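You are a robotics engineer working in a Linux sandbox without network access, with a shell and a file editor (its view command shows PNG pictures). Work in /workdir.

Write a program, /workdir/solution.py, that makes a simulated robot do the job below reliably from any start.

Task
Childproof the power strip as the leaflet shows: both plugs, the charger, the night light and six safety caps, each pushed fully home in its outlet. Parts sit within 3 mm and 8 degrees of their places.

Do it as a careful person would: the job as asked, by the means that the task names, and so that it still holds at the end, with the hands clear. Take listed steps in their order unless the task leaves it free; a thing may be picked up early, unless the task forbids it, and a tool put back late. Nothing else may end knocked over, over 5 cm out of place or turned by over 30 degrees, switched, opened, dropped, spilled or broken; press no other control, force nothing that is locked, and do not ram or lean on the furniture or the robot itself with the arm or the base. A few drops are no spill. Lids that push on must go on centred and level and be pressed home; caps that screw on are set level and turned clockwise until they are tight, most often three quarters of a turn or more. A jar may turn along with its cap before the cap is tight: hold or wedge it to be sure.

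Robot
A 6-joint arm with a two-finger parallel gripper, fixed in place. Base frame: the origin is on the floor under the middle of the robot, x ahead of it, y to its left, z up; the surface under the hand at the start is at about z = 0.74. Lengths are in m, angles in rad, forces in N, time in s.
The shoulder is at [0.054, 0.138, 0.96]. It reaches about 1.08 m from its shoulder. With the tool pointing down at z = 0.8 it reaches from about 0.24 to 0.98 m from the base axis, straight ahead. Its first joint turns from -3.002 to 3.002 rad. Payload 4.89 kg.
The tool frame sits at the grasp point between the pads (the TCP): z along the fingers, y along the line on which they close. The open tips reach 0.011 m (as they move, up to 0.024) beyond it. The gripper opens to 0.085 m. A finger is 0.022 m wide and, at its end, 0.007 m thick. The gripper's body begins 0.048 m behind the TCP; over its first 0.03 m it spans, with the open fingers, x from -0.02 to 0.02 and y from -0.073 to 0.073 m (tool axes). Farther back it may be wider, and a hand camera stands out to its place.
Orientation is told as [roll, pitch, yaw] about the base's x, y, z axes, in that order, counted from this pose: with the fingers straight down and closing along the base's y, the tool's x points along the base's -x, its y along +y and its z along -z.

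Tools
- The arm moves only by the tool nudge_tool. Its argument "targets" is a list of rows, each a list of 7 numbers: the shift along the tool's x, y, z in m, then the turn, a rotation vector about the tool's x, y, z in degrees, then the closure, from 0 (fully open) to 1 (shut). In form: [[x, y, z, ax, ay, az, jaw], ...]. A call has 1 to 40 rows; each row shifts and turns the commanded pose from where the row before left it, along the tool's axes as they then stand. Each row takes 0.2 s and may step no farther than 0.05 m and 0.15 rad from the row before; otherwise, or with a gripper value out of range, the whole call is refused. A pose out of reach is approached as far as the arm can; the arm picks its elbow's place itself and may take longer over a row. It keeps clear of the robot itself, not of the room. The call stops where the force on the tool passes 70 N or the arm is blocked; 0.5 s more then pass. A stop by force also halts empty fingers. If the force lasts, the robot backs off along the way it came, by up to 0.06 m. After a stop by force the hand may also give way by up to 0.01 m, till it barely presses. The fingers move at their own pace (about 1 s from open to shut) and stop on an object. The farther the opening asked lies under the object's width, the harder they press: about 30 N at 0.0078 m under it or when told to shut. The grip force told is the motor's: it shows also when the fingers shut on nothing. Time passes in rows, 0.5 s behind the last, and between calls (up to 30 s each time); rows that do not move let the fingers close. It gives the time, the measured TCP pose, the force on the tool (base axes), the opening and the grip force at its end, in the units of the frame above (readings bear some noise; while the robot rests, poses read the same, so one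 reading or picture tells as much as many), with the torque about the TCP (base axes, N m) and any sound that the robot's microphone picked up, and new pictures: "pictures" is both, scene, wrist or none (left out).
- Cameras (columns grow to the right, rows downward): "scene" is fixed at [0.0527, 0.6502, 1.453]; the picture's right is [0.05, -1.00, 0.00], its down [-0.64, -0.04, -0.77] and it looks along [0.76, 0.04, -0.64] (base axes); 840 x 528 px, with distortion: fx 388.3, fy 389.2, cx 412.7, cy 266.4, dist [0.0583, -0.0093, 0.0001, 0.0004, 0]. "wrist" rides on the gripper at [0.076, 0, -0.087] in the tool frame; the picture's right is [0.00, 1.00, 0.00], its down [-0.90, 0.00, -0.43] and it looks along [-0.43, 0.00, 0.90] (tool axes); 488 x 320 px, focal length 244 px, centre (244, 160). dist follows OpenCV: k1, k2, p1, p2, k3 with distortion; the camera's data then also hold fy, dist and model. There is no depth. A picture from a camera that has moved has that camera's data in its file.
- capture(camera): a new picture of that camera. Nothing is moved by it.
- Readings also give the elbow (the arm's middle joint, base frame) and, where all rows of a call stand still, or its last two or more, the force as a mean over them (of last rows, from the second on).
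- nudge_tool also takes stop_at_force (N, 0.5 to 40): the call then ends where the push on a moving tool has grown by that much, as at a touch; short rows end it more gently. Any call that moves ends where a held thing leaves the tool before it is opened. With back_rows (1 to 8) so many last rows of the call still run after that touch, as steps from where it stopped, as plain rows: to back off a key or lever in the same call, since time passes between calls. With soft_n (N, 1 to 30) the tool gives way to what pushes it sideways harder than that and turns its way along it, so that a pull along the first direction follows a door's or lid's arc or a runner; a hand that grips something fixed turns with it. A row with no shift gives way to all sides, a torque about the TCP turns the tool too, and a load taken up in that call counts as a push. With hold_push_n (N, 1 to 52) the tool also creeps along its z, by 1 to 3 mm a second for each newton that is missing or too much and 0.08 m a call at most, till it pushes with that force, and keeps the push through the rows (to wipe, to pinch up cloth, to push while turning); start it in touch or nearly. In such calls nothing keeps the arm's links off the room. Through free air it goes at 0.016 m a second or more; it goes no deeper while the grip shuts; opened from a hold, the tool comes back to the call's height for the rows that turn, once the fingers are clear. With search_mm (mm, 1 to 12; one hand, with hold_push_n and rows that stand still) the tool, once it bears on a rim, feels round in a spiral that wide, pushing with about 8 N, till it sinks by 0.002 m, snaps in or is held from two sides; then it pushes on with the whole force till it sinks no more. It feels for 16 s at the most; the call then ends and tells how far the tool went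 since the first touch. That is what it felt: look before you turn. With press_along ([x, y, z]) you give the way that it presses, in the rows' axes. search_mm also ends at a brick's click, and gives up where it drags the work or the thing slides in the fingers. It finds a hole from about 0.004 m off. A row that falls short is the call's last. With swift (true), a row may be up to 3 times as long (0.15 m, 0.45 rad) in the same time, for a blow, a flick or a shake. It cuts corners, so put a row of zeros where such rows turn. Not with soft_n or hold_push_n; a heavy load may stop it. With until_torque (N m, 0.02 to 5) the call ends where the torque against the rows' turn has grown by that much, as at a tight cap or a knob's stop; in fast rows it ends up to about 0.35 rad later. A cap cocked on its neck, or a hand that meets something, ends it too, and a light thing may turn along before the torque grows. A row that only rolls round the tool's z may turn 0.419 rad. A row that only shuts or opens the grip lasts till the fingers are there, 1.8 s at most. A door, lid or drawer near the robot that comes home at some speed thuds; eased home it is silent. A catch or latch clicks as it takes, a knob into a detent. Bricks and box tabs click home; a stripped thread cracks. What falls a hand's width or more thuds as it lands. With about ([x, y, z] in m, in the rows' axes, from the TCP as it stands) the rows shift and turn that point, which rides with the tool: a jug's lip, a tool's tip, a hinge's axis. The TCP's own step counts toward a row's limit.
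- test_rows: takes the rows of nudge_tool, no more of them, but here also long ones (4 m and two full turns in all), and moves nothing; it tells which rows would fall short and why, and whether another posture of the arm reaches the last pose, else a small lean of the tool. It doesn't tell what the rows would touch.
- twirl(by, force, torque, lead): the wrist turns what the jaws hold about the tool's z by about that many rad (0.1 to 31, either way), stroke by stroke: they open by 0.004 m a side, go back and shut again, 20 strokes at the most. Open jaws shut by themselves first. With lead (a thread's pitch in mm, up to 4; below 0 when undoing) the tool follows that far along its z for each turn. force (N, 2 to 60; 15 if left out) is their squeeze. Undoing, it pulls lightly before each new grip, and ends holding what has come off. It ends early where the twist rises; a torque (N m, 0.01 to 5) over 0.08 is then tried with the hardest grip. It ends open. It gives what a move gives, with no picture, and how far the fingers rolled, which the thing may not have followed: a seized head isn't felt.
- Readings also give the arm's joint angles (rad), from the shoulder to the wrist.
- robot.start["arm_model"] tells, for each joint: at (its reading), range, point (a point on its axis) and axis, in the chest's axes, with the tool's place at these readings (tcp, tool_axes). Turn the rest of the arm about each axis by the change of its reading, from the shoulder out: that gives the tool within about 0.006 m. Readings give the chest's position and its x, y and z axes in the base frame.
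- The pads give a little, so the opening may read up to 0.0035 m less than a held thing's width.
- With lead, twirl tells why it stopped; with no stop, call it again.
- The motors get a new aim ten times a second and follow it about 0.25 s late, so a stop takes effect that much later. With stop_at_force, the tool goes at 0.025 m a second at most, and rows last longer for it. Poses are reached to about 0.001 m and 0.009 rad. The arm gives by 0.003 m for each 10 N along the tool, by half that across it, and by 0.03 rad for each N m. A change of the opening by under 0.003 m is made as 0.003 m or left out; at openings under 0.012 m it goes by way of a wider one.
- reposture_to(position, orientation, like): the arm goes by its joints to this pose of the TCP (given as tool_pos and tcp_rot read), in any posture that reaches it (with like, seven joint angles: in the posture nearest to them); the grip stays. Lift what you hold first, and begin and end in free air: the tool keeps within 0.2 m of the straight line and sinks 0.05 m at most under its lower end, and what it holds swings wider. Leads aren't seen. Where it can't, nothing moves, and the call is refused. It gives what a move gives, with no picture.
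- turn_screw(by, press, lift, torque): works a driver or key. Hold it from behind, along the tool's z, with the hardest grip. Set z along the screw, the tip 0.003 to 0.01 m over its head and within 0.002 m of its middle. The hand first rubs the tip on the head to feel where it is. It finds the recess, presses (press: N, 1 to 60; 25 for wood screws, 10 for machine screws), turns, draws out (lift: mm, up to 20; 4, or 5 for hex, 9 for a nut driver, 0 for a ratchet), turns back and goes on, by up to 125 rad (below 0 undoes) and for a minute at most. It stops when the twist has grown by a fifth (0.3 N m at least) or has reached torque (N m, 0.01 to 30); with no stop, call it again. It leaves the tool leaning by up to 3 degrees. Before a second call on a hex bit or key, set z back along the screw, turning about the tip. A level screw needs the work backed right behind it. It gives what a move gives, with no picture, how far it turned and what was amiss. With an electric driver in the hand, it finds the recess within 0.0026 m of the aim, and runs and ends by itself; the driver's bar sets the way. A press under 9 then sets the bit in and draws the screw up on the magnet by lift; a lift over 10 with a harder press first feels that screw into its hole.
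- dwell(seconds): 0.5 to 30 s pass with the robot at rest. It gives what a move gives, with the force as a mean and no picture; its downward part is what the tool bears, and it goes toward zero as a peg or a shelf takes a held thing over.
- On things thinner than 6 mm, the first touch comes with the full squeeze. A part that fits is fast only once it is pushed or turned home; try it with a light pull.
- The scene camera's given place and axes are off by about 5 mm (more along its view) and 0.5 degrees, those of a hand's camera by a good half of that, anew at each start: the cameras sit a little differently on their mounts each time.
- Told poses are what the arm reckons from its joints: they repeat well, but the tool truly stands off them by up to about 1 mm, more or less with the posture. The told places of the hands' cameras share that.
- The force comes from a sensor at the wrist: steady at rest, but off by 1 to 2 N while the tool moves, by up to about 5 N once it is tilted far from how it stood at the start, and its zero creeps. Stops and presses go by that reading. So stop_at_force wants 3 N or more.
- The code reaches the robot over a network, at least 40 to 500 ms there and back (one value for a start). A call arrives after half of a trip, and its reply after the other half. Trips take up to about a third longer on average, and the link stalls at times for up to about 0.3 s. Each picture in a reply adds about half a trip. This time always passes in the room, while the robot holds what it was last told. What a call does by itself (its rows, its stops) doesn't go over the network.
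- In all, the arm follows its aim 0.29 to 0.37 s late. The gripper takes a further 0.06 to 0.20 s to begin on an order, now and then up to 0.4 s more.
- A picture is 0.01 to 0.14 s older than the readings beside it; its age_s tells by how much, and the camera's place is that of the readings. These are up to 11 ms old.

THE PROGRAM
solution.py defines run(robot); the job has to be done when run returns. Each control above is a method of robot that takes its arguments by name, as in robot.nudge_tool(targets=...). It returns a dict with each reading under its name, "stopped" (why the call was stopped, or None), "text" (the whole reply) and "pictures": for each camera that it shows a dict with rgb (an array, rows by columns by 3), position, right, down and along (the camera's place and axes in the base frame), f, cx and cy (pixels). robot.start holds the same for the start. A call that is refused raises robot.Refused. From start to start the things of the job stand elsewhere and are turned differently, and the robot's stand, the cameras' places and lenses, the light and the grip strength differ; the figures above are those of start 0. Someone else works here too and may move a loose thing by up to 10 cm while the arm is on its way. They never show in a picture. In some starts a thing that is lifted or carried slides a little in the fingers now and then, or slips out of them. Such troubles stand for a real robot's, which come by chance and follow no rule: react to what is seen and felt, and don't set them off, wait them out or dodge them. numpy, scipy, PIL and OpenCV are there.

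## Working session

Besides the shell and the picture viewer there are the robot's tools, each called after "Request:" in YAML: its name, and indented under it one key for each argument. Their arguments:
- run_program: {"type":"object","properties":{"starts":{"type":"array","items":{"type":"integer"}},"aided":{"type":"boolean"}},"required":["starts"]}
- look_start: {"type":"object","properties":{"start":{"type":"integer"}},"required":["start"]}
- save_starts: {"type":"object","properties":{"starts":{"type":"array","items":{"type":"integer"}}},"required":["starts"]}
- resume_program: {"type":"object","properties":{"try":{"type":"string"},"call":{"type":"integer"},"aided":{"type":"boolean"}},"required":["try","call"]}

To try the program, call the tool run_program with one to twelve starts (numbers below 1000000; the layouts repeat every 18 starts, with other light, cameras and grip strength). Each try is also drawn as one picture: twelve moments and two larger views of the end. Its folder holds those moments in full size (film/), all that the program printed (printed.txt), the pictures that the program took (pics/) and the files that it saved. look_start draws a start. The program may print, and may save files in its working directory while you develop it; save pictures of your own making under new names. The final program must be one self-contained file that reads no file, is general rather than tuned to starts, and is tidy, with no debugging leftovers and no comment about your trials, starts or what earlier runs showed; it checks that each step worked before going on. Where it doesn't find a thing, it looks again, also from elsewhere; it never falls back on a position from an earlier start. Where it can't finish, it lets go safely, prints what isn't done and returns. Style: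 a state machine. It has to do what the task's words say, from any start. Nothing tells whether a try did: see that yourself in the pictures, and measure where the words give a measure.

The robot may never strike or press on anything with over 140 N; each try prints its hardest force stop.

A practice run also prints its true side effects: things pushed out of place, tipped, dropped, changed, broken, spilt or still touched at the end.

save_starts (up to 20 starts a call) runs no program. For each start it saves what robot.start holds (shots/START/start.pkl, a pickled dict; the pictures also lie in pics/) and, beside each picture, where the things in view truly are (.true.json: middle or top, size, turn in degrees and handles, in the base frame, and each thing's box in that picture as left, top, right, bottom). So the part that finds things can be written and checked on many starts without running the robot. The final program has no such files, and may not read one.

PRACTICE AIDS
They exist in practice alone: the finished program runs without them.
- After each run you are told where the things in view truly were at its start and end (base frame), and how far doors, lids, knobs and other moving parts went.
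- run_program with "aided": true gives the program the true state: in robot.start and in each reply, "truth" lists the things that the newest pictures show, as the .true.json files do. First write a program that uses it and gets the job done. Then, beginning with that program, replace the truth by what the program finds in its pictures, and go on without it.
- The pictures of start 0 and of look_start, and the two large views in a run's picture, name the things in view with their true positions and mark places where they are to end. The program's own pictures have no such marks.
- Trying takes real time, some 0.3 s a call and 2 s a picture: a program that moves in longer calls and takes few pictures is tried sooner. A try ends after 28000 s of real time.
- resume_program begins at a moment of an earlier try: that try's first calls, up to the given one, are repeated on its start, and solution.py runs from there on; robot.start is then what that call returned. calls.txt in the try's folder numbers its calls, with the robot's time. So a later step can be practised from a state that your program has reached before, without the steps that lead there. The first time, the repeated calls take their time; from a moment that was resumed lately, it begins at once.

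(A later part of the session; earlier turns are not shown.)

Request:
look_start:
  start: 11

```text
time_s: 0.0
tool_pos: [0.4442, 0.4274, 1.0307]
tcp_rot: [0.0, 0.0, 0.004]
contact_force: [0.0, 0.0, 0.0]
moment: [0.0, 0.0, 0.0]
grip_width: 0.0851
gripper_force: 0.0
joint angles: [0.602, 0.192, 0.0, 1.649, 1.841, 1.571, 0.6]
elbow: [0.1229, 0.0519, 1.3771]
chest position: [0.0001, 0.0001, 0.9599]
chest axes: [[1.0, 0.0, 0.0], [0.0, 1.0, 0.0], [0.0, 0.0, 1.0]]
pictures: runs/002_start11/pics/000_scene.png, runs/002_start11/pics/000_wrist.png
```

View /workdir/runs/002_start11/pics/000_scene.png

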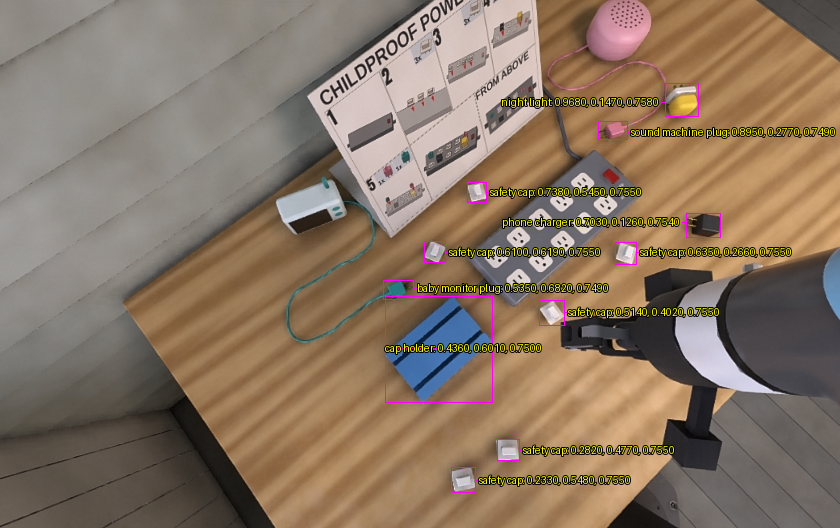

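```bash
cd /workdir; python3 -c "
import json
for s in range(18):
    ts=json.load(open(f'shots/{s}/pics/000_scene.true.json'))['things']
    print(s,[(t['centre'][:2],round((t['centre'][0]**2+t['centre'][1]**2)**.5,2)) for t in ts if t['name']=='safety cap'])
print([t for t in json.load(open('shots/11/pics/000_scene.true.json'))['things'] if 'hold' in t['name']])
"; python3 -c "
import pickle
from PIL import Image
d=pickle.load(open('/workdir/shots/11/start.pkl','rb'))
a=Image.fromarray(d['pictures']['scene']['rgb']).crop((300,0,600,260)).resize((1200,1040),Image.LANCZOS); a.save('/tmp/a.png')"
```

```text
0 [([0.411, 0.441], 0.6), ([0.638, 0.365], 0.74), ([0.6, 0.612], 0.86), ([0.592, 0.701], 0.92), ([0.774, 0.624], 0.99), ([0.544, 0.441], 0.7)]
1 [([0.47, 0.684], 0.83), ([0.248, 0.495], 0.55), ([0.551, 0.364], 0.66), ([0.485, 0.774], 0.91), ([0.443, 0.325], 0.55), ([0.722, 0.548], 0.91)]
2 [([0.367, 0.619], 0.72), ([0.578, 0.569], 0.81), ([0.562, 0.441], 0.71), ([0.626, 0.801], 1.02), ([0.502, 0.467], 0.69), ([0.697, 0.314], 0.76)]
3 [([0.483, 0.42], 0.64), ([0.895, 0.493], 1.02), ([0.803, 0.583], 0.99), ([0.45, 0.63], 0.77), ([0.684, 0.413], 0.8), ([0.669, 0.622], 0.91)]
4 [([0.713, 0.569], 0.91), ([0.705, 0.345], 0.78), ([0.891, 0.486], 1.01), ([0.833, 0.541], 0.99), ([0.506, 0.411], 0.65), ([0.637, 0.419], 0.76)]
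5 [([0.345, 0.697], 0.78), ([0.587, 0.329], 0.67), ([0.325, 0.427], 0.54), ([0.487, 0.824], 0.96), ([0.53, 0.384], 0.65), ([0.456, 0.424], 0.62)]
6 [([0.388, 0.576], 0.69), ([0.707, 0.631], 0.95), ([0.452, 0.435], 0.63), ([0.596, 0.377], 0.71), ([0.763, 0.577], 0.96), ([0.346, 0.743], 0.82)]
7 [([0.431, 0.414], 0.6), ([0.55, 0.358], 0.66), ([0.596, 0.281], 0.66), ([0.39, 0.341], 0.52), ([0.557, 0.798], 0.97), ([0.348, 0.406], 0.53)]
8 [([0.601, 0.6], 0.85), ([0.345, 0.661], 0.75), ([0.573, 0.371], 0.68), ([0.448, 0.533], 0.7), ([0.415, 0.432], 0.6), ([0.664, 0.381], 0.77)]
9 [([0.539, 0.754], 0.93), ([0.651, 0.395], 0.76), ([0.694, 0.36], 0.78), ([0.606, 0.68], 0.91), ([0.617, 0.471], 0.78), ([0.816, 0.572], 1.0)]
10 [([0.675, 0.206], 0.71), ([0.508, 0.466], 0.69), ([0.779, 0.456], 0.9), ([0.582, 0.268], 0.64), ([0.646, 0.573], 0.86), ([0.388, 0.501], 0.63)]
11 [([0.514, 0.402], 0.65), ([0.61, 0.619], 0.87), ([0.233, 0.548], 0.6), ([0.282, 0.477], 0.55), ([0.738, 0.545], 0.92), ([0.635, 0.266], 0.69)]
12 [([0.347, 0.468], 0.58), ([0.613, 0.675], 0.91), ([0.77, 0.517], 0.93), ([0.445, 0.494], 0.66), ([0.291, 0.747], 0.8), ([0.608, 0.366], 0.71)]
13 [([0.767, 0.611], 0.98), ([0.63, 0.334], 0.71), ([0.584, 0.456], 0.74), ([0.667, 0.38], 0.77), ([0.455, 0.513], 0.69), ([0.422, 0.733], 0.85)]
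14 [([0.423, 0.369], 0.56), ([0.508, 0.362], 0.62), ([0.658, 0.257], 0.71), ([0.69, 0.539], 0.88), ([0.596, 0.683], 0.91), ([0.336, 0.528], 0.63)]
15 [([0.254, 0.574], 0.63), ([0.256, 0.681], 0.73), ([0.392, 0.376], 0.54), ([0.602, 0.621], 0.86), ([0.426, 0.432], 0.61), ([0.593, 0.317], 0.67)]
16 [([0.418, 0.796], 0.9), ([0.374, 0.501], 0.63), ([0.618, 0.678], 0.92), ([0.372, 0.602], 0.71), ([0.51, 0.723], 0.88), ([0.621, 0.345], 0.71)]
17 [([0.382, 0.296], 0.48), ([0.62, 0.144], 0.64), ([0.547, 0.269], 0.61), ([0.59, 0.575], 0.82), ([0.758, 0.391], 0.85), ([0.357, 0.505], 0.62)]
[{'name': 'cap holder', 'centre': [0.436, 0.601, 0.75], 'size': [0.16, 0.104, 0.02], 'yaw': -45.0, 'tilt': 0, 'foot_top_z': [0.74, 0.76], 'box': [385, 296, 492, 402]}]
```

View /tmp/a.png

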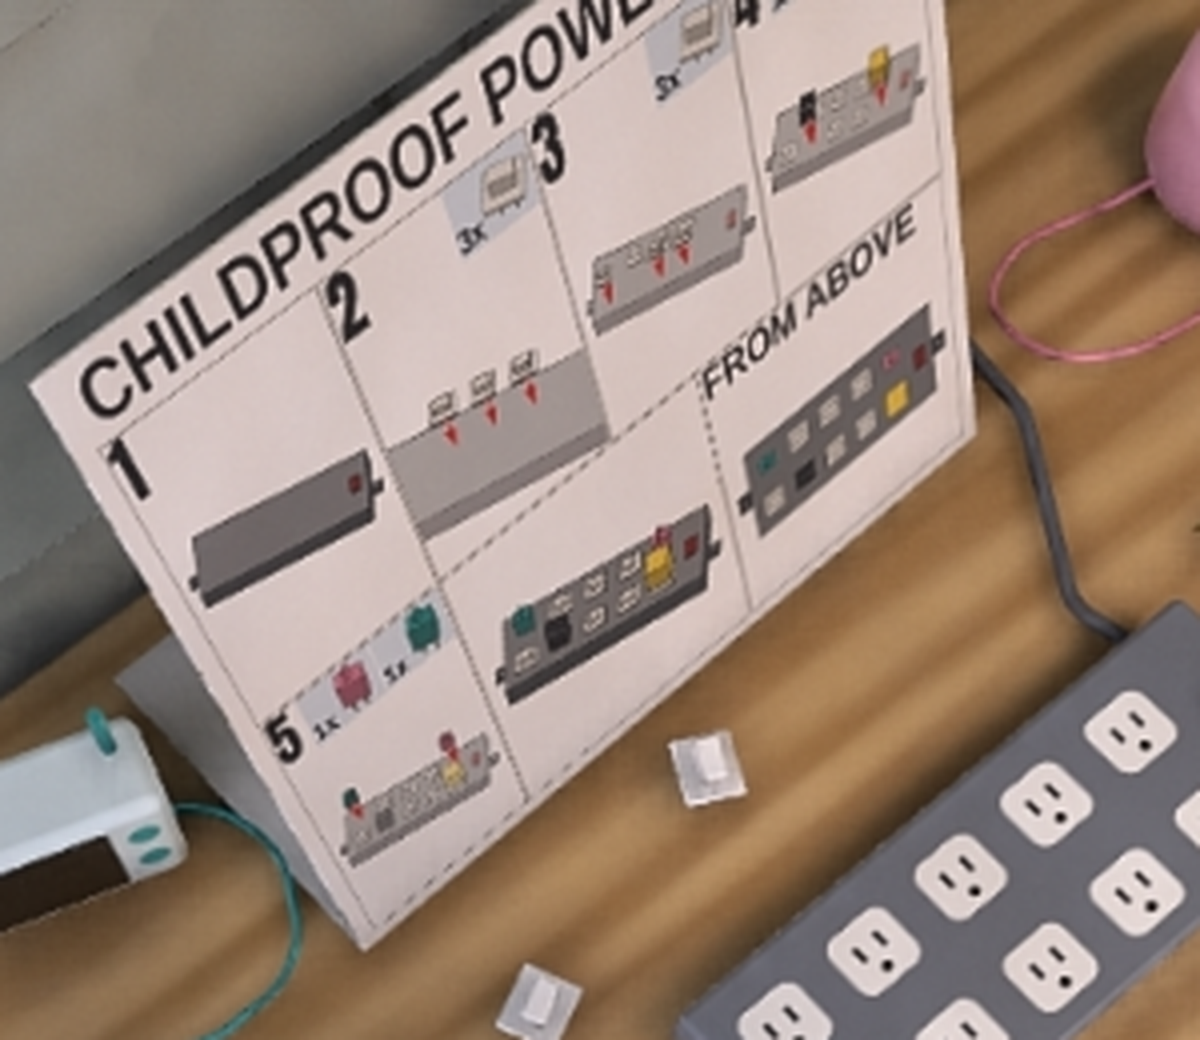

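```bash
cd /workdir; python3 -c "
import pickle
for s in range(18):
    d=pickle.load(open(f'shots/{s}/start.pkl','rb'))
    m=d['arm_model']
    print(s,d['chest position'],m['point'][0],m['point'][1],d['joint angles'])
"
cat > solution.py <<'E'
import numpy as np, pickle, time
from scipy.spatial.transform import Rotation as Ro
R0=np.diag([-1.,1,-1])
def rpy(R): return Ro.from_matrix(R@R0.T).as_euler('xyz').tolist()
def ori(yaw,pitch=0,roll=0): return Ro.from_euler('xyz',[roll,pitch,yaw],degrees=True).as_matrix()@R0
def run(robot):
    log=[]
    print(robot.start.keys())
    print([a for a in dir(robot) if not a.startswith('_')])
    def look(target,dist,yaw,pitch=0):
        R=ori(yaw,pitch)
        cam=np.array(target)-dist*R@np.array([-0.43,0,0.903])
        p=cam-R@np.array([0.076,0,-0.087])
        try:
            r=robot.reposture_to(position=p.tolist(),orientation=rpy(R))
        except robot.Refused as e:
            print('refused',p,e); return
        print(p.round(4),np.round(rpy(R),3)); print(r['text'])
        c=robot.capture(camera='wrist')
        log.append(c)
        if len(log)==1: print(c['text'],c.keys(),c.get('truth'))
    look([0.70,0.40,0.77],0.35,45)
    look([0.68,0.46,0.77],0.22,45)
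    look([0.60,0.52,0.77],0.16,45)
    look([0.74,0.36,0.77],0.16,45)
    look([0.82,0.56,0.88],0.25,45,-25)
    look([0.514,0.402,0.755],0.15,45)
    look([0.514,0.402,0.755],0.15,0,-30)
    look([0.514,0.402,0.755],0.15,60,-30)
    look([0.703,0.126,0.754],0.15,0,15)
    look([0.703,0.126,0.754],0.15,-60,-25)
    look([0.968,0.147,0.758],0.16,10,-20)
    look([0.895,0.277,0.749],0.16,20,0)
    look([0.535,0.682,0.749],0.15,45,10)
    look([0.436,0.601,0.75],0.2,45,10)
    look([0.436,0.601,0.75],0.2,120,-20)
    r=robot.nudge_tool(targets=[[0,0,-0.02,0,0,0,1.0]]*3,pictures='both')
    print(r['text']); log.append(r)
    pickle.dump(log,open('log.pkl','wb'))
E
```

```text
0 [-0.0, 0.0, 0.96] [0.06, 0.0, 0.0] [0.0537, 0.1379, 0.0] [0.045, 0.045, 0.0, 1.895, 1.941, 1.567, 0.047]
1 [-0.0002, 0.0001, 0.96] [0.06, 0.0, 0.0] [0.0255, 0.1336, 0.0] [0.253, -0.173, 0.0, 1.983, 1.808, 1.571, 0.253]
2 [-0.0, 0.0002, 0.96] [0.06, 0.0, 0.0] [-0.0031, 0.1227, 0.0] [0.475, -0.094, 0.0, 1.789, 1.696, 1.571, 0.476]
3 [0.0, -0.0001, 0.9602] [0.06, 0.0, 0.0] [0.136, 0.1152, 0.0] [-0.583, -0.178, 0.0, 2.096, 1.918, 1.571, -0.583]
4 [-0.0001, -0.0001, 0.96] [0.06, 0.0, 0.0] [0.0574, 0.138, 0.0] [0.019, 0.201, 0.0, 1.587, 1.787, 1.571, 0.019]
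5 [-0.0001, 0.0003, 0.96] [0.06, 0.0, 0.0] [-0.0682, 0.051, 0.0] [1.192, 0.147, 0.0, 1.527, 1.676, 1.571, 1.192]
6 [-0.0001, 0.0, 0.9601] [0.06, 0.0, 0.0] [-0.0263, 0.1076, 0.0] [0.675, 0.133, 0.0, 1.758, 1.89, 1.571, 0.675]
7 [-0.0001, -0.0001, 0.9599] [0.06, 0.0, 0.0] [0.0615, 0.138, 0.0] [-0.01, -0.072, 0.0, 1.765, 1.693, 1.571, -0.01]
8 [0.0001, 0.0, 0.9599] [0.06, 0.0, 0.0] [-0.0065, 0.1209, 0.0] [0.503, 0.082, 0.0, 1.696, 1.778, 1.571, 0.501]
9 [-0.0, 0.0001, 0.9599] [0.06, 0.0, 0.0] [-0.0463, 0.088, 0.0] [0.88, 0.054, 0.0, 1.696, 1.751, 1.571, 0.878]
10 [0.0, 0.0, 0.9601] [0.06, 0.0, 0.0] [0.1157, 0.1262, 0.0] [-0.415, -0.047, 0.0, 1.986, 1.941, 1.571, -0.417]
11 [0.0001, 0.0001, 0.9599] [0.06, 0.0, 0.0] [-0.0182, 0.1137, 0.0] [0.602, 0.192, 0.0, 1.649, 1.841, 1.571, 0.6]
12 [-0.0, -0.0001, 0.9598] [0.06, 0.0, 0.0] [0.0685, 0.1377, 0.0] [-0.063, 0.028, 0.0, 1.831, 1.859, 1.571, -0.061]
13 [0.0002, -0.0001, 0.96] [0.06, 0.0, 0.0] [-0.0505, 0.0827, 0.0] [0.929, -0.024, 0.0, 1.92, 1.894, 1.571, 0.929]
14 [0.0001, -0.0001, 0.9601] [0.06, 0.0, 0.0] [0.0155, 0.1306, 0.0] [0.328, 0.168, 0.0, 1.606, 1.775, 1.571, 0.328]
15 [-0.0001, -0.0001, 0.9601] [0.06, 0.0, 0.0] [0.0959, 0.1333, 0.0] [-0.264, -0.01, 0.0, 1.752, 1.744, 1.573, -0.262]
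16 [-0.0001, -0.0001, 0.96] [0.06, 0.0, 0.0] [-0.0765, 0.0205, 0.0] [1.422, -0.028, 0.0, 1.719, 1.691, 1.571, 1.421]
17 [-0.0001, -0.0001, 0.9599] [0.06, 0.0, 0.0] [0.1449, 0.1088, 0.0] [-0.663, -0.11, 0.0, 1.958, 1.85, 1.571, -0.663]
```

Request:
run_program:
  starts: [11]
  aided: true

```text
start 11: the program ran to its end; ended at 33 s after 31 calls; force stops 0; side effects: none; picture: runs/003_start11/film.png
truly, at the start (base frame, m): safety cap middle [0.514, 0.402, 0.755], turned -144.0 degrees; safety cap middle [0.61, 0.619, 0.755], turned -21.0 degrees; safety cap middle [0.233, 0.548, 0.755], turned 106.0 degrees; safety cap middle [0.282, 0.477, 0.755], turned 97.0 degrees; safety cap middle [0.738, 0.545, 0.755], turned 18.0 degrees; safety cap middle [0.635, 0.266, 0.755], turned -17.0 degrees; phone charger middle [0.703, 0.126, 0.754], turned -8.0 degrees; night light middle [0.968, 0.147, 0.758], turned -81.0 degrees; baby monitor plug middle [0.535, 0.682, 0.749], turned -152.0 degrees; sound machine plug middle [0.895, 0.277, 0.749], turned 23.0 degrees; cap holder middle [0.436, 0.601, 0.75], turned -45.0 degrees
truly, at the end (base frame, m): safety cap middle [0.61, 0.619, 0.755], turned -21.0 degrees; safety cap middle [0.233, 0.548, 0.755], turned 106.0 degrees; safety cap middle [0.282, 0.477, 0.755], turned 97.0 degrees; safety cap middle [0.738, 0.545, 0.755], turned 18.0 degrees; phone charger middle [0.703, 0.126, 0.754], turned -8.0 degrees; night light middle [0.968, 0.147, 0.758], turned -81.0 degrees; baby monitor plug middle [0.535, 0.682, 0.749], turned -152.0 degrees; sound machine plug middle [0.895, 0.277, 0.749], turned 23.0 degrees; cap holder middle [0.436, 0.601, 0.75], turned -45.0 degrees; baby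 monitor cord middle [0.543, 0.797, 0.743]; baby monitor middle [0.671, 0.852, 0.792], turned -62.0 degrees; leaflet middle [0.854, 0.628, 0.873], turned -44.0 degrees
e_s: 22.5
tool_pos: [0.9554, 0.1447, 0.8142]
tcp_rot: [0.0, -0.347, 0.174]
contact_force: [-1.0, 1.0, 0.3]
moment: [-0.14, -0.13, -0.06]
grip_width: 0.0851
gripper_force: 0.0
joint angles: [-0.003, 1.035, 0.0, 0.979, 2.356, 1.511, -0.169]
elbow: [0.4261, 0.0052, 1.1772]
chest position: [0.0001, 0.0001, 0.9599]
chest axes: [[1.0, -0.0001, 0.0], [0.0001, 1.0, 0.0], [0.0, 0.0, 1.0]]
[0.9018 0.2795 0.8065] [0.    0.    0.349]
time_s: 24.4
tool_pos: [0.9017, 0.2797, 0.8067]
tcp_rot: [0.002, 0.0, 0.345]
contact_force: [0.1, 0.0, 0.3]
moment: [0.01, 0.0, -0.01]
grip_width: 0.0851
gripper_force: 0.0
joint angles: [0.169, 1.175, 0.0, 0.59, 1.765, 1.569, -0.176]
elbow: [0.4448, 0.0731, 1.1241]
chest position: [0.0001, 0.0001, 0.9599]
chest axes: [[1.0, 0.0001, 0.0], [-0.0001, 1.0, 0.0], [0.0, 0.0, 1.0]]
[0.549  0.696  0.7947] [0.    0.175 0.785]
time_s: 26.3
tool_pos: [0.5474, 0.6968, 0.7944]
tcp_rot: [-0.007, 0.171, 0.785]
contact_force: [-0.1, -0.2, -0.3]
moment: [0.02, 0.0, -0.03]
grip_width: 0.0851
gripper_force: 0.1
joint angles: [0.803, 1.197, 0.0, 0.539, 1.566, 1.574, 0.017]
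elbow: [0.33, 0.29, 1.1151]
chest position: [-0.0001, 0.0002, 0.9599]
chest axes: [[1.0, 0.0006, 0.0], [-0.0006, 1.0, 0.0], [0.0, 0.0, 1.0]]
[0.4405 0.6055 0.8439] [0.    0.175 0.785]
time_s: 28.3
tool_pos: [0.4403, 0.6058, 0.8442]
tcp_rot: [-0.002, 0.17, 0.782]
contact_force: [0.2, -0.2, 0.0]
moment: [0.01, 0.02, -0.02]
grip_width: 0.0851
gripper_force: 0.0
joint angles: [0.82, 0.756, 0.0, 1.264, 1.85, 1.566, 0.038]
elbow: [0.2541, 0.2178, 1.269]
chest position: [0.0001, 0.0001, 0.9599]
chest axes: [[1.0, 0.0, 0.0], [0.0, 1.0, 0.0], [0.0, 0.0, 1.0]]
[0.4567 0.5651 0.8345] [ 0.    -0.349  2.094]
time_s: 31.1
tool_pos: [0.4567, 0.5649, 0.835]
tcp_rot: [-0.004, -0.351, 2.1]
contact_force: [-0.9, 1.3, 0.5]
moment: [-0.18, -0.1, 0.0]
grip_width: 0.0851
gripper_force: 0.0
joint angles: [0.639, 0.611, 0.0, 1.653, 2.307, 1.222, -1.452]
elbow: [0.2521, 0.151, 1.3082]
chest position: [0.0001, 0.0001, 0.9599]
chest axes: [[1.0, 0.0, 0.0], [0.0, 1.0, 0.0], [0.0, 0.0, 1.0]]
time_s: 32.6
tool_pos: [0.467, 0.547, 0.8909]
tcp_rot: [0.004, -0.351, 2.094]
contact_force: [-0.6, 0.4, 0.1]
moment: [-0.06, -0.08, -0.02]
grip_width: 0.0013
gripper_force: 1.5
joint angles: [0.607, 0.52, 0.0, 1.627, 2.173, 1.22, -1.484]
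elbow: [0.2301, 0.126, 1.3289]
joints allow a turn about the tool's z of: [4.538, -1.571]
chest position: [0.0001, 0.0001, 0.9599]
chest axes: [[1.0, 0.0, 0.0], [0.0, 1.0, 0.0], [0.0, 0.0, 1.0]]
```

```bash
cd /workdir/runs/003_start11; ls . pics; head -c 2500 printed.txt; head -5 calls.txt; cat > /workdir/mont.py <<'E'
import sys, cv2, numpy as np
# usage: mont.py out cols scale files...
out,cols,sc=sys.argv[1],int(sys.argv[2]),float(sys.argv[3])
ims=[]
for f in sys.argv[4:]:
    im=cv2.imread(f); im=cv2.resize(im,None,fx=sc,fy=sc,interpolation=cv2.INTER_CUBIC if sc>1 else cv2.INTER_AREA)
    cv2.putText(im,f.split('/')[-1][:-4],(4,14),0,0.5,(0,255,255),1); ims.append(im)
h=max(i.shape[0] for i in ims); w=max(i.shape[1] for i in ims)
ims=[cv2.copyMakeBorder(i,0,h-i.shape[0],0,w-i.shape[1],0) for i in ims]
while len(ims)%cols: ims.append(np.zeros_like(ims[0]))
cv2.imwrite(out,np.vstack([np.hstack(ims[i:i+cols]) for i in range(0,len(ims),cols)]))
E
python3 /workdir/mont.py /tmp/a.png 4 1 pics/*wrist.png
```

```text
.:
calls.txt
film
film.png
log.pkl
pics
printed.txt
solution.py

pics:
000_scene.json
000_scene.png
000_wrist.json
000_wrist.png
002_wrist.json
002_wrist.png
004_wrist.json
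004_wrist.png
007_wrist.json
007_wrist.png
009_wrist.json
009_wrist.png
011_wrist.json
011_wrist.png
013_wrist.json
013_wrist.png
016_wrist.json
016_wrist.png
018_wrist.json
018_wrist.png
021_wrist.json
021_wrist.png
023_wrist.json
023_wrist.png
026_wrist.json
026_wrist.png
028_wrist.json
028_wrist.png
030_wrist.json
030_wrist.png
033_wrist.json
033_wrist.png
035_wrist.json
035_wrist.png
036_scene.json
036_scene.png
036_wrist.json
036_wrist.png
dict_keys(['stopped', 'text', 'time_s', 'tool_pos', 'tcp_rot', 'contact_force', 'moment', 'grip_width', 'gripper_force', 'joint angles', 'elbow', 'chest position', 'chest axes', 'truth', 'pictures', 'arm_model'])
['Refused', 'start']
[0.6473 0.3473 0.999 ] [0.    0.    0.785]
time_s: 2.1
tool_pos: [0.6475, 0.3467, 0.999]
tcp_rot: [0.0, -0.003, 0.789]
contact_force: [-0.1, -0.1, 0.3]
moment: [0.01, -0.02, -0.01]
grip_width: 0.0851
gripper_force: 0.0
joint angles: [0.335, 0.461, 0.0, 1.367, 1.831, 1.569, -0.454]
elbow: [0.2361, 0.0691, 1.341]
chest position: [0.0002, 0.0001, 0.9599]
chest axes: [[1.0, -0.0001, 0.0], [0.0001, 1.0, 0.0], [0.0, 0.0, 1.0]]
taken dict_keys(['stopped', 'text', 'taken', 'truth', 'pictures']) [{'name': 'safety cap', 'centre': [0.514, 0.402, 0.755], 'size': [0.034, 0.03, 0.03], 'yaw': -144.0, 'tilt': 0, 'foot_top_z': [0.74, 0.77]}, {'name': 'safety cap', 'centre': [0.61, 0.619, 0.755], 'size': [0.034, 0.03, 0.03], 'yaw': -21.0, 'tilt': 0, 'foot_top_z': [0.74, 0.77]}, {'name': 'safety cap', 'centre': [0.233, 0.548, 0.755], 'size': [0.034, 0.03, 0.03], 'yaw': 106.0, 'tilt': 0, 'foot_top_z': [0.74, 0.77]}, {'name': 'safety cap', 'centre': [0.282, 0.477, 0.755], 'size': [0.034, 0.03, 0.03], 'yaw': 97.0, 'tilt': 0, 'foot_top_z': [0.74, 0.77]}, {'name': 'safety cap', 'centre': [0.738, 0.545, 0.755], 'size': [0.034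, 0.03, 0.03], 'yaw': 18.0, 'tilt': 0, 'foot_top_z': [0.74, 0.77]}, {'name': 'safety cap', 'centre': [0.635, 0.266, 0.755], 'size': [0.034, 0.03, 0.03], 'yaw': -17.0, 'tilt': 0, 'foot_top_z': [0.74, 0.77]}, {'name': 'phone charger', 'centre': [0.703, 0.126, 0.754], 'size': [0.034, 0.028, 0.05], 'yaw': -8.0, 'tilt': 90, 'foot_top_z': [0.74, 0.768]}, {'name': 'night light', 'centre': [0.968, 0.147, 0.758], 'size': [0.04, 0.036, 0.062], 'yaw': -81.0, 'tilt': 90, 'foot_top_z': [0.74, 0.776]}, {'name': 'baby monitor plug', 'centre': [0.535, 0.682, 0.749], 'size': [0.026, 0.018, 0.056], 'yaw': -152.0, 'tilt': 90, 'foot_top_z': [0.74, 0.758]}, {'name': 'sound machine plug', 'centre': [0.895, 0.277, 0.749], 'size': [0.026, 0.018, 0.056], 'yaw': 23.0, 'tilt': 90, 'foot_top_z': [0.74, 0.758]}, {'name': 'leaflet', 'centre': [0.854, 0.628, 0.873], 'size': [0.42, 0.193, 0.265], 'yaw': -44.0, 'tilt': 0, 'foot_top_z': [0.74, 1.005]}, {'name': 'cap holder', 'centre': [0.436, 0.601, 0.75], 'size': [0.16, 0.104, 0.02], 'yaw': -45.0, 'tilt': 0, 'foot_top_z': [0.74, 0.76]}]
[0.6668 0.4468 0.8817] [0.    0.    0.785]
time_s: 3.7
tool_pos: [0.6668, 0.41 2.1 s reposture_to
2 2.3 s capture
3 3.7 s reposture_to
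4 3.8 s capture
5 5.2 s reposture_to
```

View /tmp/a.png

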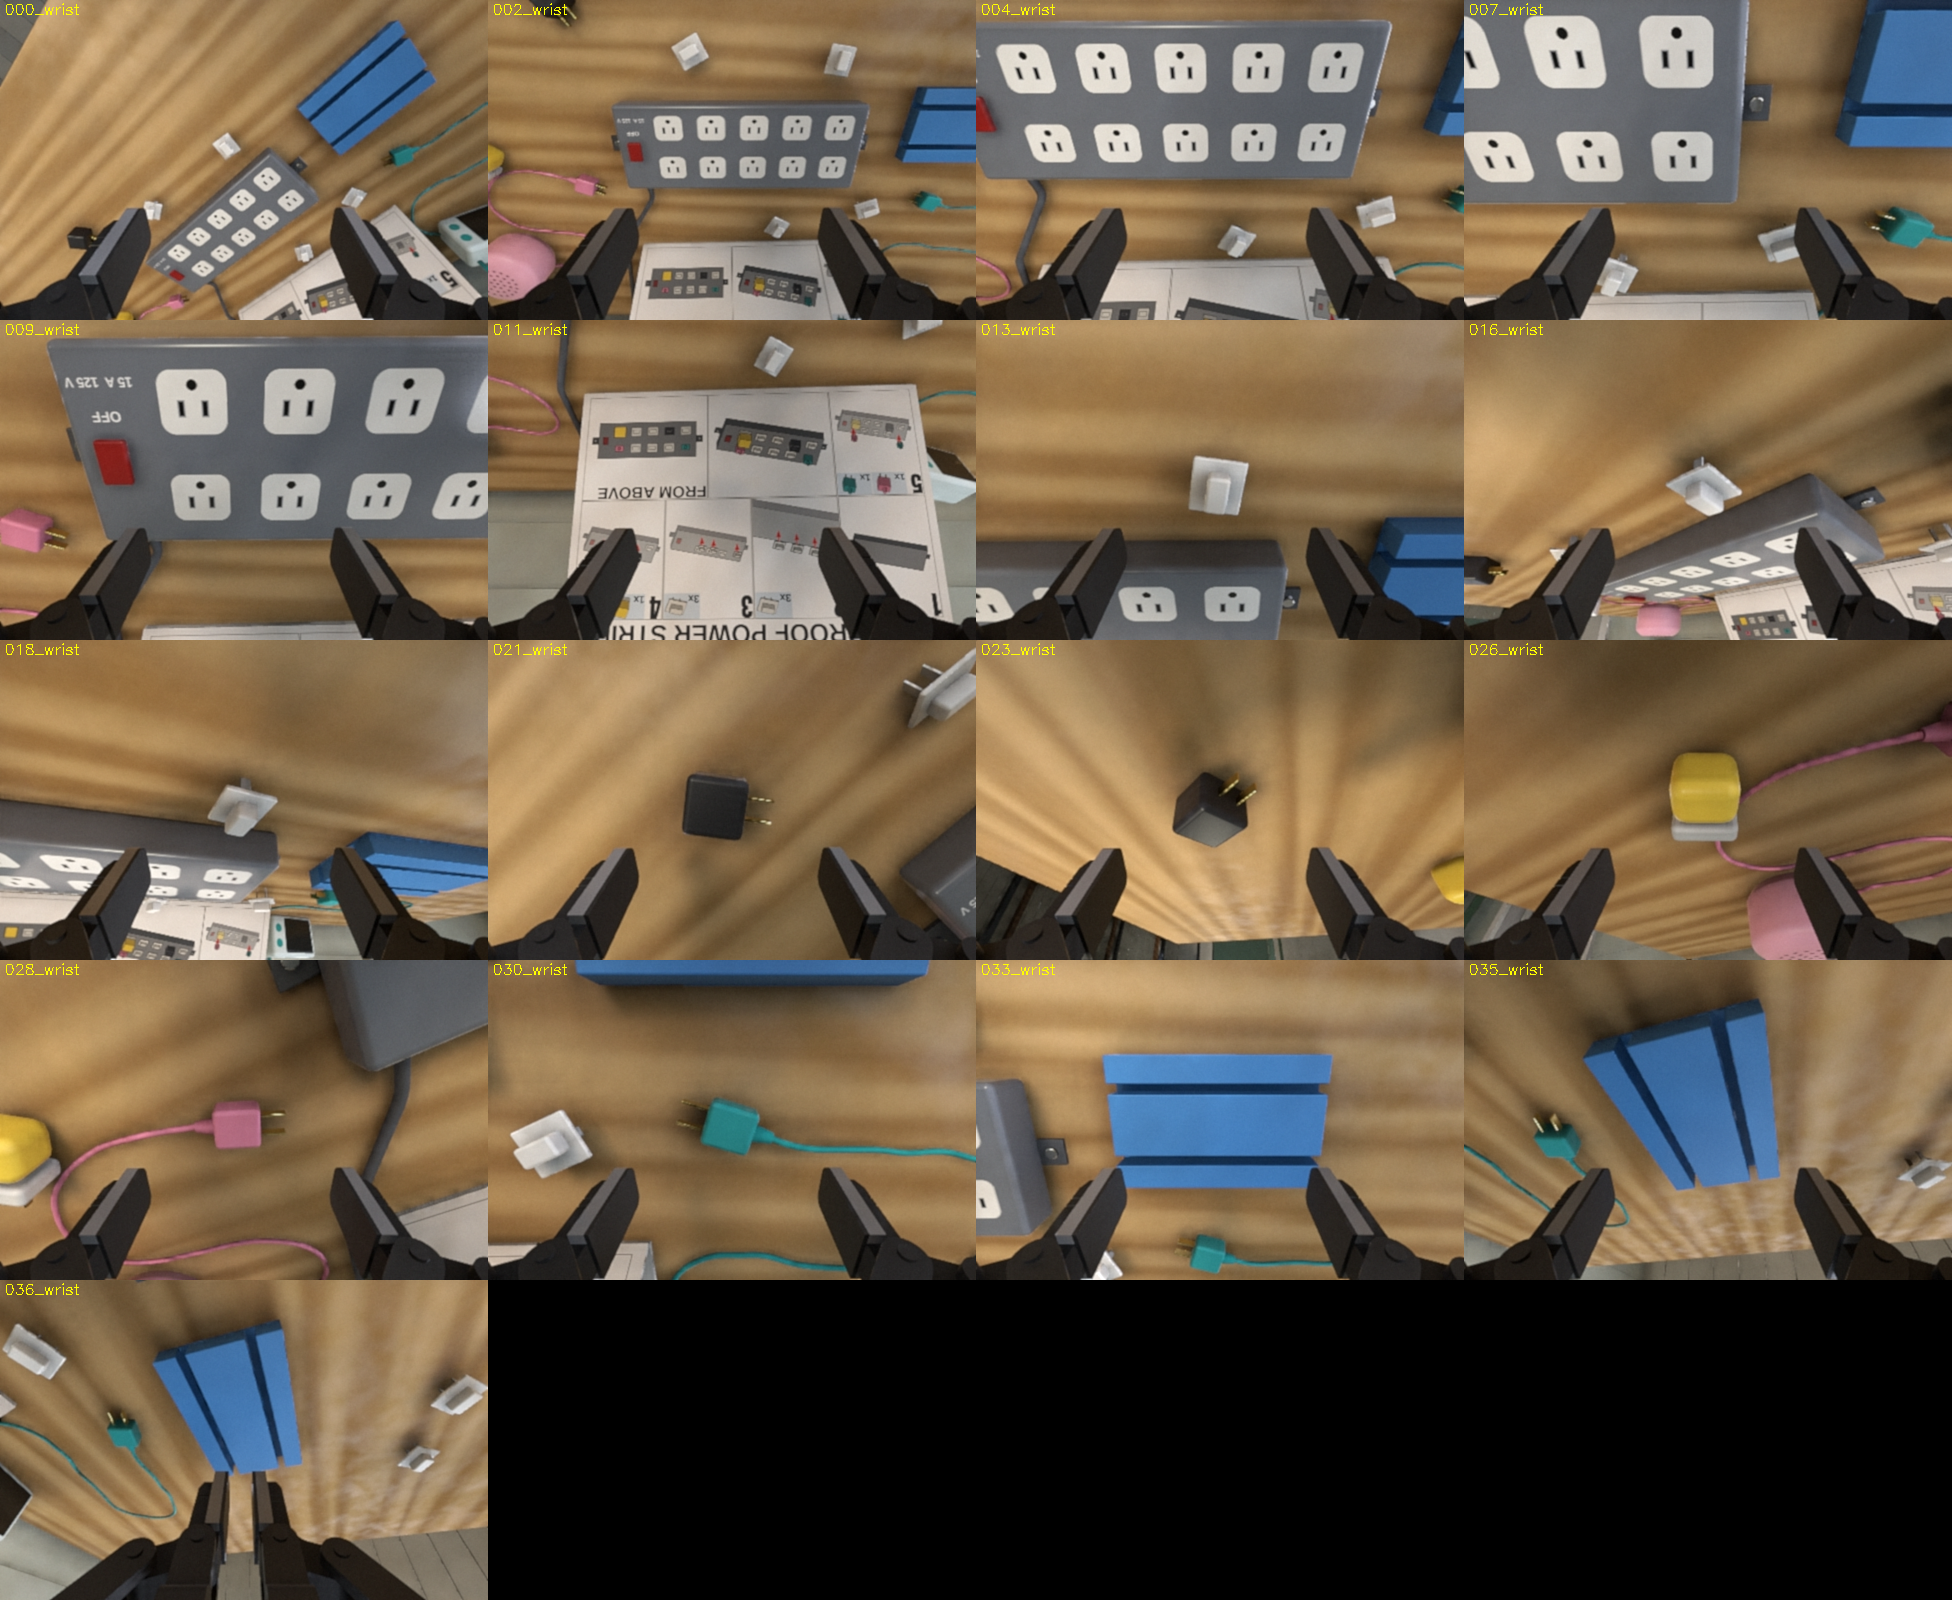

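```bash
cd /workdir/runs/003_start11; cat > /workdir/crop.py <<'E'
import sys, cv2, numpy as np
# usage: crop.py out cols half scale file:u:v ...
out,cols,h,sc=sys.argv[1],int(sys.argv[2]),int(sys.argv[3]),float(sys.argv[4])
ims=[]
for a in sys.argv[5:]:
    f,u,v=a.split(':'); u,v=int(u),int(v)
    im=cv2.copyMakeBorder(cv2.imread(f),h,h,h,h,0)[v:v+2*h,u:u+2*h]
    im=cv2.resize(im,None,fx=sc,fy=sc,interpolation=cv2.INTER_CUBIC)
    cv2.putText(im,f.split('/')[-1][:-4],(4,14),0,0.5,(0,255,255),1); ims.append(im)
while len(ims)%cols: ims.append(np.zeros_like(ims[0]))
cv2.imwrite(out,np.vstack([np.hstack(ims[i:i+cols]) for i in range(0,len(ims),cols)]))
E
cd pics; python3 /workdir/crop.py /tmp/a.png 4 55 4 009_wrist.png:192:80 013_wrist.png:243:165 016_wrist.png:240:165 021_wrist.png:440:50 021_wrist.png:243:165 023_wrist.png:240:165 026_wrist.png:243:160 028_wrist.png:243:165 030_wrist.png:240:165 007_wrist.png:440:228 009_wrist.png:40:210 035_wrist.png:95:175
```

```text
(no output)
```

View /tmp/a.png

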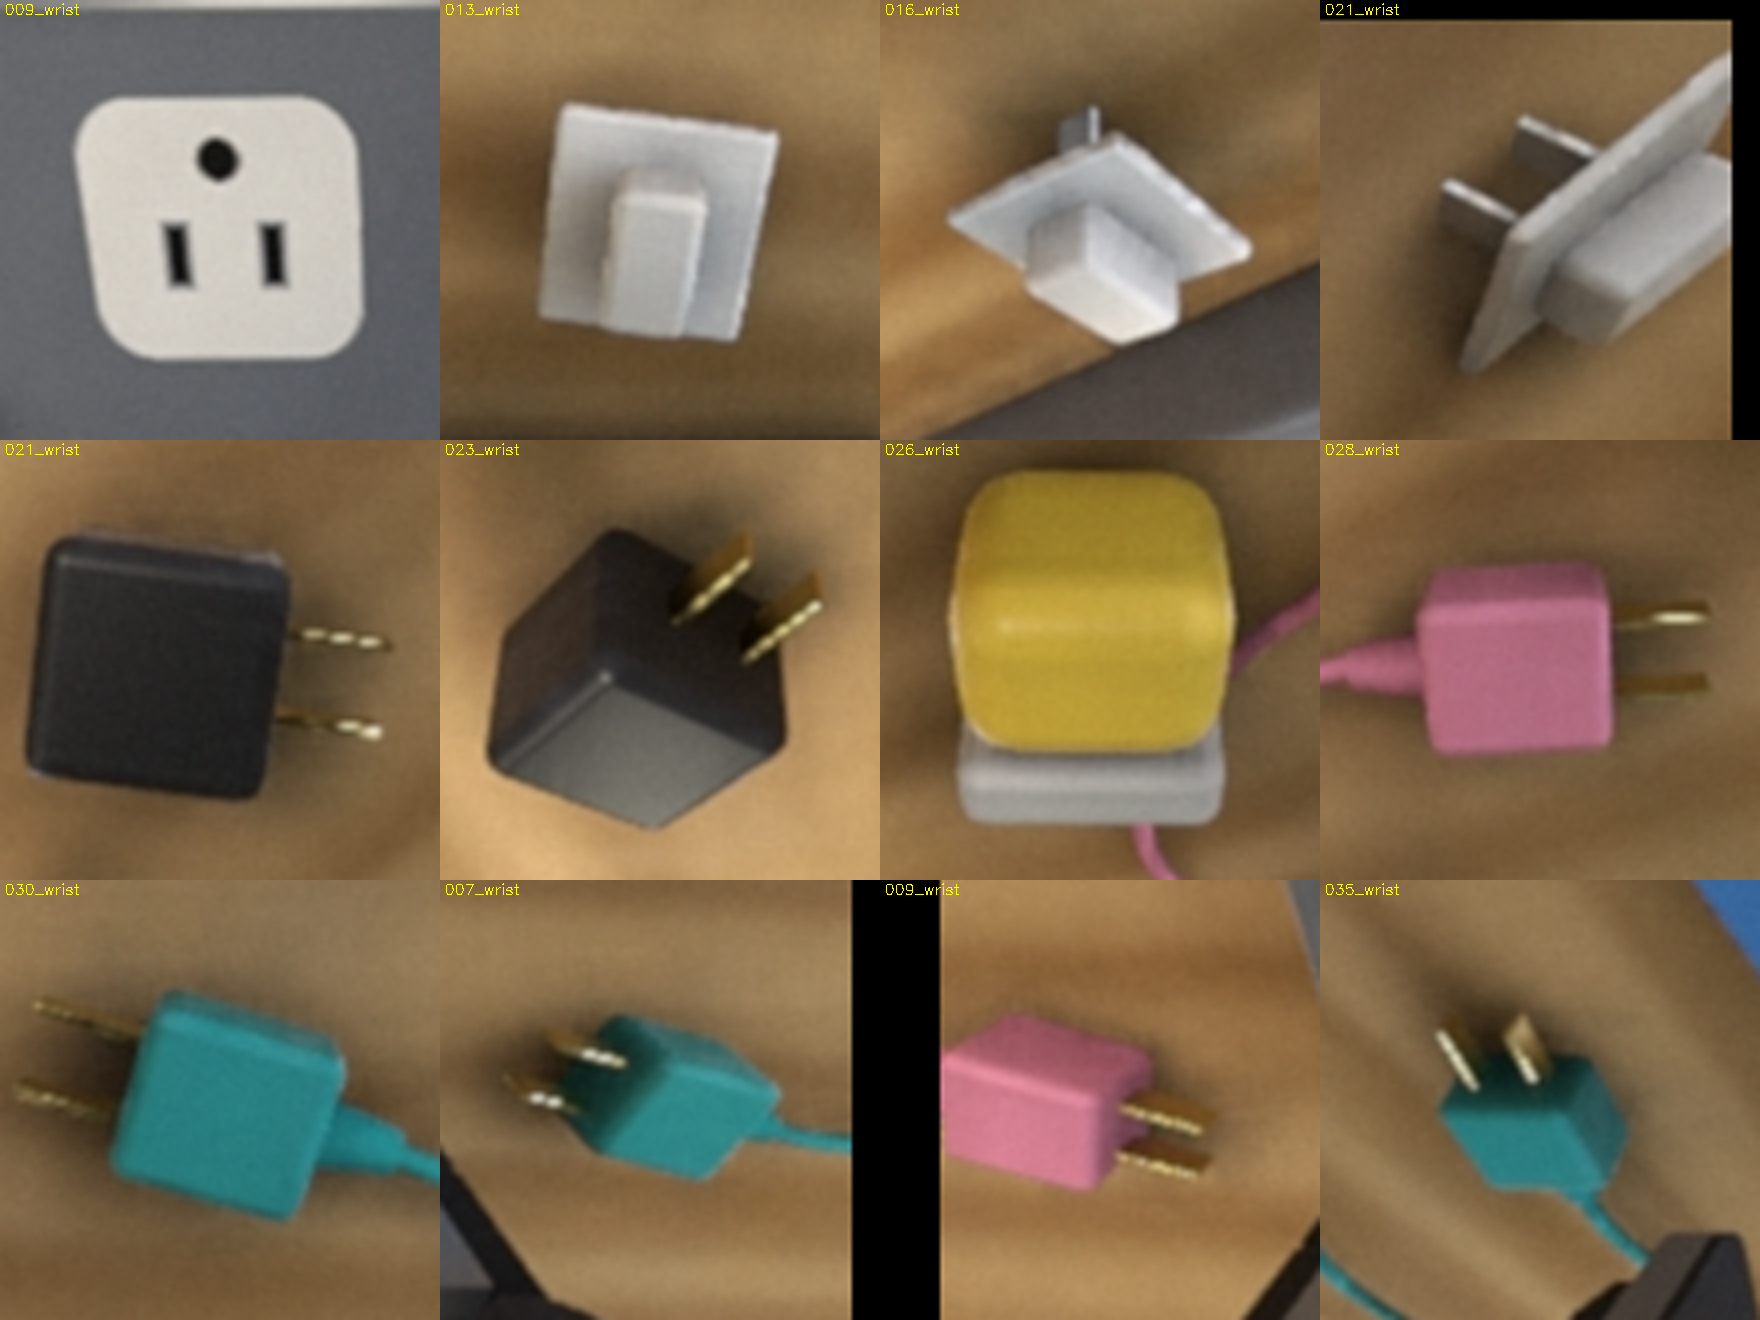

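```bash
mkdir -p /workdir/src /workdir/dev; cd /workdir; mv mont.py crop.py dev/
cat > dev/ba0.py <<'E'
import pickle, numpy as np, cv2
from scipy.optimize import least_squares
from scipy.spatial.transform import Rotation as Ro
log=pickle.load(open('/workdir/runs/003_start11/log.pkl','rb'))
pics=[l['pictures']['wrist'] for l in log]
def cam(p): return np.array([p['right'],p['down'],p['along']]).T, np.array(p['position'])
def blobs(p):
    g=p['rgb'].astype(float).mean(2)
    cl=cv2.morphologyEx(g,cv2.MORPH_CLOSE,np.ones((15,15)))
    sat=p['rgb'].max(2).astype(float)-p['rgb'].min(2)
    d=(cl-g)/cl
    white=(g>150)&(sat<45)
    n,lab,st,ce=cv2.connectedComponentsWithStats(white.astype(np.uint8))
    out=[]
    for i in range(1,n):
        if st[i,4]<300: continue
        m=(lab==i).astype(np.uint8)
        cs,h=cv2.findContours(m,cv2.RETR_CCOMP,cv2.CHAIN_APPROX_NONE)
        holes=[c for c,hh in zip(cs,h[0]) if hh[3]>=0 and cv2.contourArea(c)>6]
        if len(holes)!=3: continue
        for c in holes:
            mm=np.zeros_like(m); cv2.drawContours(mm,[c],0,1,-1); mm=cv2.dilate(mm,np.ones((3,3)))
            w=np.clip(d-0.05,0,1)*mm; yy,xx=np.mgrid[:g.shape[0],:g.shape[1]]
            out.append([(w*xx).sum()/w.sum(),(w*yy).sum()/w.sum()])
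    return np.array(out)
B={i:blobs(pics[i]) for i in (0,1,2,3,5,6)}
for i,b in B.items():
    if len(b)==0: continue
    R,t=cam(pics[i]); d=np.c_[(b-[243.5,159.5])/244.2,np.ones(len(b))]@R.T
    P=t+d*((0.775-t[2])/d[:,2])[:,None]
    u=P[:,:2]@[.7071,-.7071]; v=P[:,:2]@[.7071,.7071]
    print(i,len(b)); 
    if i==1: print(np.c_[u,v].round(4)[np.argsort(u)].tolist())
pickle.dump(B,open('/tmp/B.pkl','wb'))
E
python3 dev/ba0.py
```

```text
0 30
1 30
[[0.0624, 0.791], [0.0626, 0.7311], [0.0692, 0.7786], [0.0694, 0.7189], [0.0755, 0.791], [0.0757, 0.7312], [0.1202, 0.7912], [0.1204, 0.7313], [0.1269, 0.7788], [0.1271, 0.7191], [0.1333, 0.7912], [0.1335, 0.7313], [0.1779, 0.7914], [0.1782, 0.7315], [0.1845, 0.7791], [0.1847, 0.7193], [0.1911, 0.7915], [0.1913, 0.7316], [0.2358, 0.7917], [0.236, 0.7318], [0.2422, 0.7792], [0.2424, 0.7195], [0.2489, 0.7917], [0.2491, 0.7318], [0.2936, 0.7919], [0.2938, 0.732], [0.2999, 0.7795], [0.3001, 0.7197], [0.3068, 0.7919], [0.3069, 0.732]]
2 15
3 21
5 6
```

Request:
save_starts:
  starts: [18,20,25,39]

```text
shots/18: start.pkl, pics/000_scene.true.json, pics/000_wrist.true.json
shots/20: start.pkl, pics/000_scene.true.json, pics/000_wrist.true.json
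shots/25: start.pkl, pics/000_scene.true.json, pics/000_wrist.true.json
shots/39: start.pkl, pics/000_scene.true.json, pics/000_wrist.true.json
```

```bash
cd /workdir; python3 -c "
import json
for s in (0,18,2,20,7,25,3,39):
    ts=json.load(open(f'shots/{s}/pics/000_scene.true.json'))['things']
    print(s,[(t['centre'][:2],t['yaw'],t['tilt']) for t in ts][::2])
"
cat >> dev/ba0.py <<'E'
def model(pu,pv,s,g):
    pts=[]
    for c in range(5):
        for r in (-.5,.5):
            for du,dv in((-s,0),(s,0),(0,-g)): pts.append([(c-2)*pu+du,r*pv+dv,0])
    return np.array(pts)
def proj(x,i):
    R,t=cam(pics[i]); t=t+R@x[:3]; R=R@Ro.from_rotvec(x[3:6]).as_matrix()
    P=model(*x[10:14])@Ro.from_euler('z',x[9]).as_matrix().T+x[6:9]
    c=(P-t)@R; return c[:,:2]/c[:,2:]*244.2+[243.5,159.5]
x=np.r_[np.zeros(6),(0.1846+0.7614)*.7071,(0.7614-.1846)*.7071,0.775,-np.pi/4,0.0577,0.06,0.0066,0.0123]
for it in range(3):
    M={}
    for i,b in B.items():
        if len(b): M[i]=np.argmin(np.linalg.norm(b[:,None]-proj(x,i)[None],axis=2),1)
    f=lambda x: np.r_[np.concatenate([(proj(x,i)[m]-B[i]).ravel() for i,m in M.items()]),x[:3]/0.003*.2,x[3:6]/0.005*.2]
    s=least_squares(f,x,loss='soft_l1',f_scale=.3); x=s.x
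print(x.round(5),np.sqrt(np.mean(s.fun**2)))
for i,m in M.items(): print(i,(proj(x,i)[m]-B[i]).mean(0).round(2),(proj(x,i)[m]-B[i]).std(0).round(2))
# rectified
R,t=cam(pics[0]); 
out=[]
for i in (0,1):
    R,t=cam(pics[i]); t=t+R@x[:3]; R=R@Ro.from_rotvec(x[3:6]).as_matrix()
    uu,vv=np.meshgrid(np.arange(-220,240,1/3)*1e-3,np.arange(90,-90,-1/3)*1e-3)
    P=np.stack([uu,vv,0*uu],-1)@Ro.from_euler('z',x[9]).as_matrix().T+x[6:9]
    c=(P-t)@R; q=(c[...,:2]/c[...,2:]*244.2+[243.5,159.5]).astype(np.float32)
    im=cv2.remap(pics[i]['rgb'],q[...,0],q[...,1],cv2.INTER_CUBIC)
    for k in range(-220,240,20): cv2.line(im,((k+220)*3,0),((k+220)*3,12),(255,255,0)); cv2.putText(im,str(k),((k+220)*3,24),0,.4,(255,255,0))
    for k in range(-80,90,20): cv2.line(im,(0,(90-k)*3),(12,(90-k)*3),(255,255,0)); cv2.putText(im,str(k),(14,(90-k)*3),0,.4,(255,255,0))
    out.append(im)
cv2.imwrite('/tmp/a.png',out[0][...,::-1])
E
python3 dev/ba0.py | tail -8
```

```text
0 [([0.411, 0.441], -123.0, 0), ([0.6, 0.612], 137.0, 0), ([0.774, 0.624], -131.0, 0), ([0.784, 0.255], -19.0, 90), ([0.651, 0.736], -138.0, 90)]
18 [([0.411, 0.441], -123.0, 0), ([0.6, 0.611], 137.0, 0), ([0.774, 0.624], -131.0, 0), ([0.784, 0.255], -19.0, 90), ([0.651, 0.736], -138.0, 90)]
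2 [([0.367, 0.619], -104.0, 0), ([0.562, 0.441], -67.0, 0), ([0.502, 0.467], 118.0, 0), ([0.809, 0.258], -60.0, 90), ([0.692, 0.659], -114.0, 90)]
20 [([0.367, 0.619], -104.0, 0), ([0.562, 0.441], -67.0, 0), ([0.502, 0.467], 118.0, 0), ([0.809, 0.258], -60.0, 90), ([0.692, 0.659], -114.0, 90)]
7 [([0.431, 0.414], -135.0, 0), ([0.596, 0.281], 38.0, 0), ([0.557, 0.798], 90.0, 129), ([0.904, 0.116], -5.0, 90), ([0.595, 0.63], -153.0, 90)]
25 [([0.431, 0.414], -135.0, 0), ([0.596, 0.281], 38.0, 0), ([0.557, 0.798], 90.0, 129), ([0.904, 0.116], -5.0, 90), ([0.596, 0.63], -153.0, 90)]
3 [([0.483, 0.42], 107.0, 0), ([0.803, 0.583], -49.0, 0), ([0.684, 0.413], -138.0, 0), ([0.928, 0.208], -45.0, 90), ([0.726, 0.655], -98.0, 90)]
39 [([0.483, 0.42], 107.0, 0), ([0.803, 0.583], -49.0, 0), ([0.684, 0.413], -138.0, 0), ([0.928, 0.208], -45.0, 90), ([0.726, 0.655], -98.0, 90)]
[ 8.7000e-04  2.1000e-04  1.6570e-02  1.3100e-03 -1.0900e-03  3.0100e-03
  6.7176e-01  4.1283e-01  7.6564e-01 -7.8462e-01  5.6060e-02  5.8080e-02
  6.3700e-03  1.1970e-02] 0.19479485413722486
0 [-0.04  0.07] [0.07 0.05]
1 [-0.09 -0.19] [0.13 0.06]
2 [0.24 0.15] [0.22 0.12]
3 [0.09 0.04] [0.25 0.1 ]
5 [-0.19  0.11] [0.1  0.22]
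```

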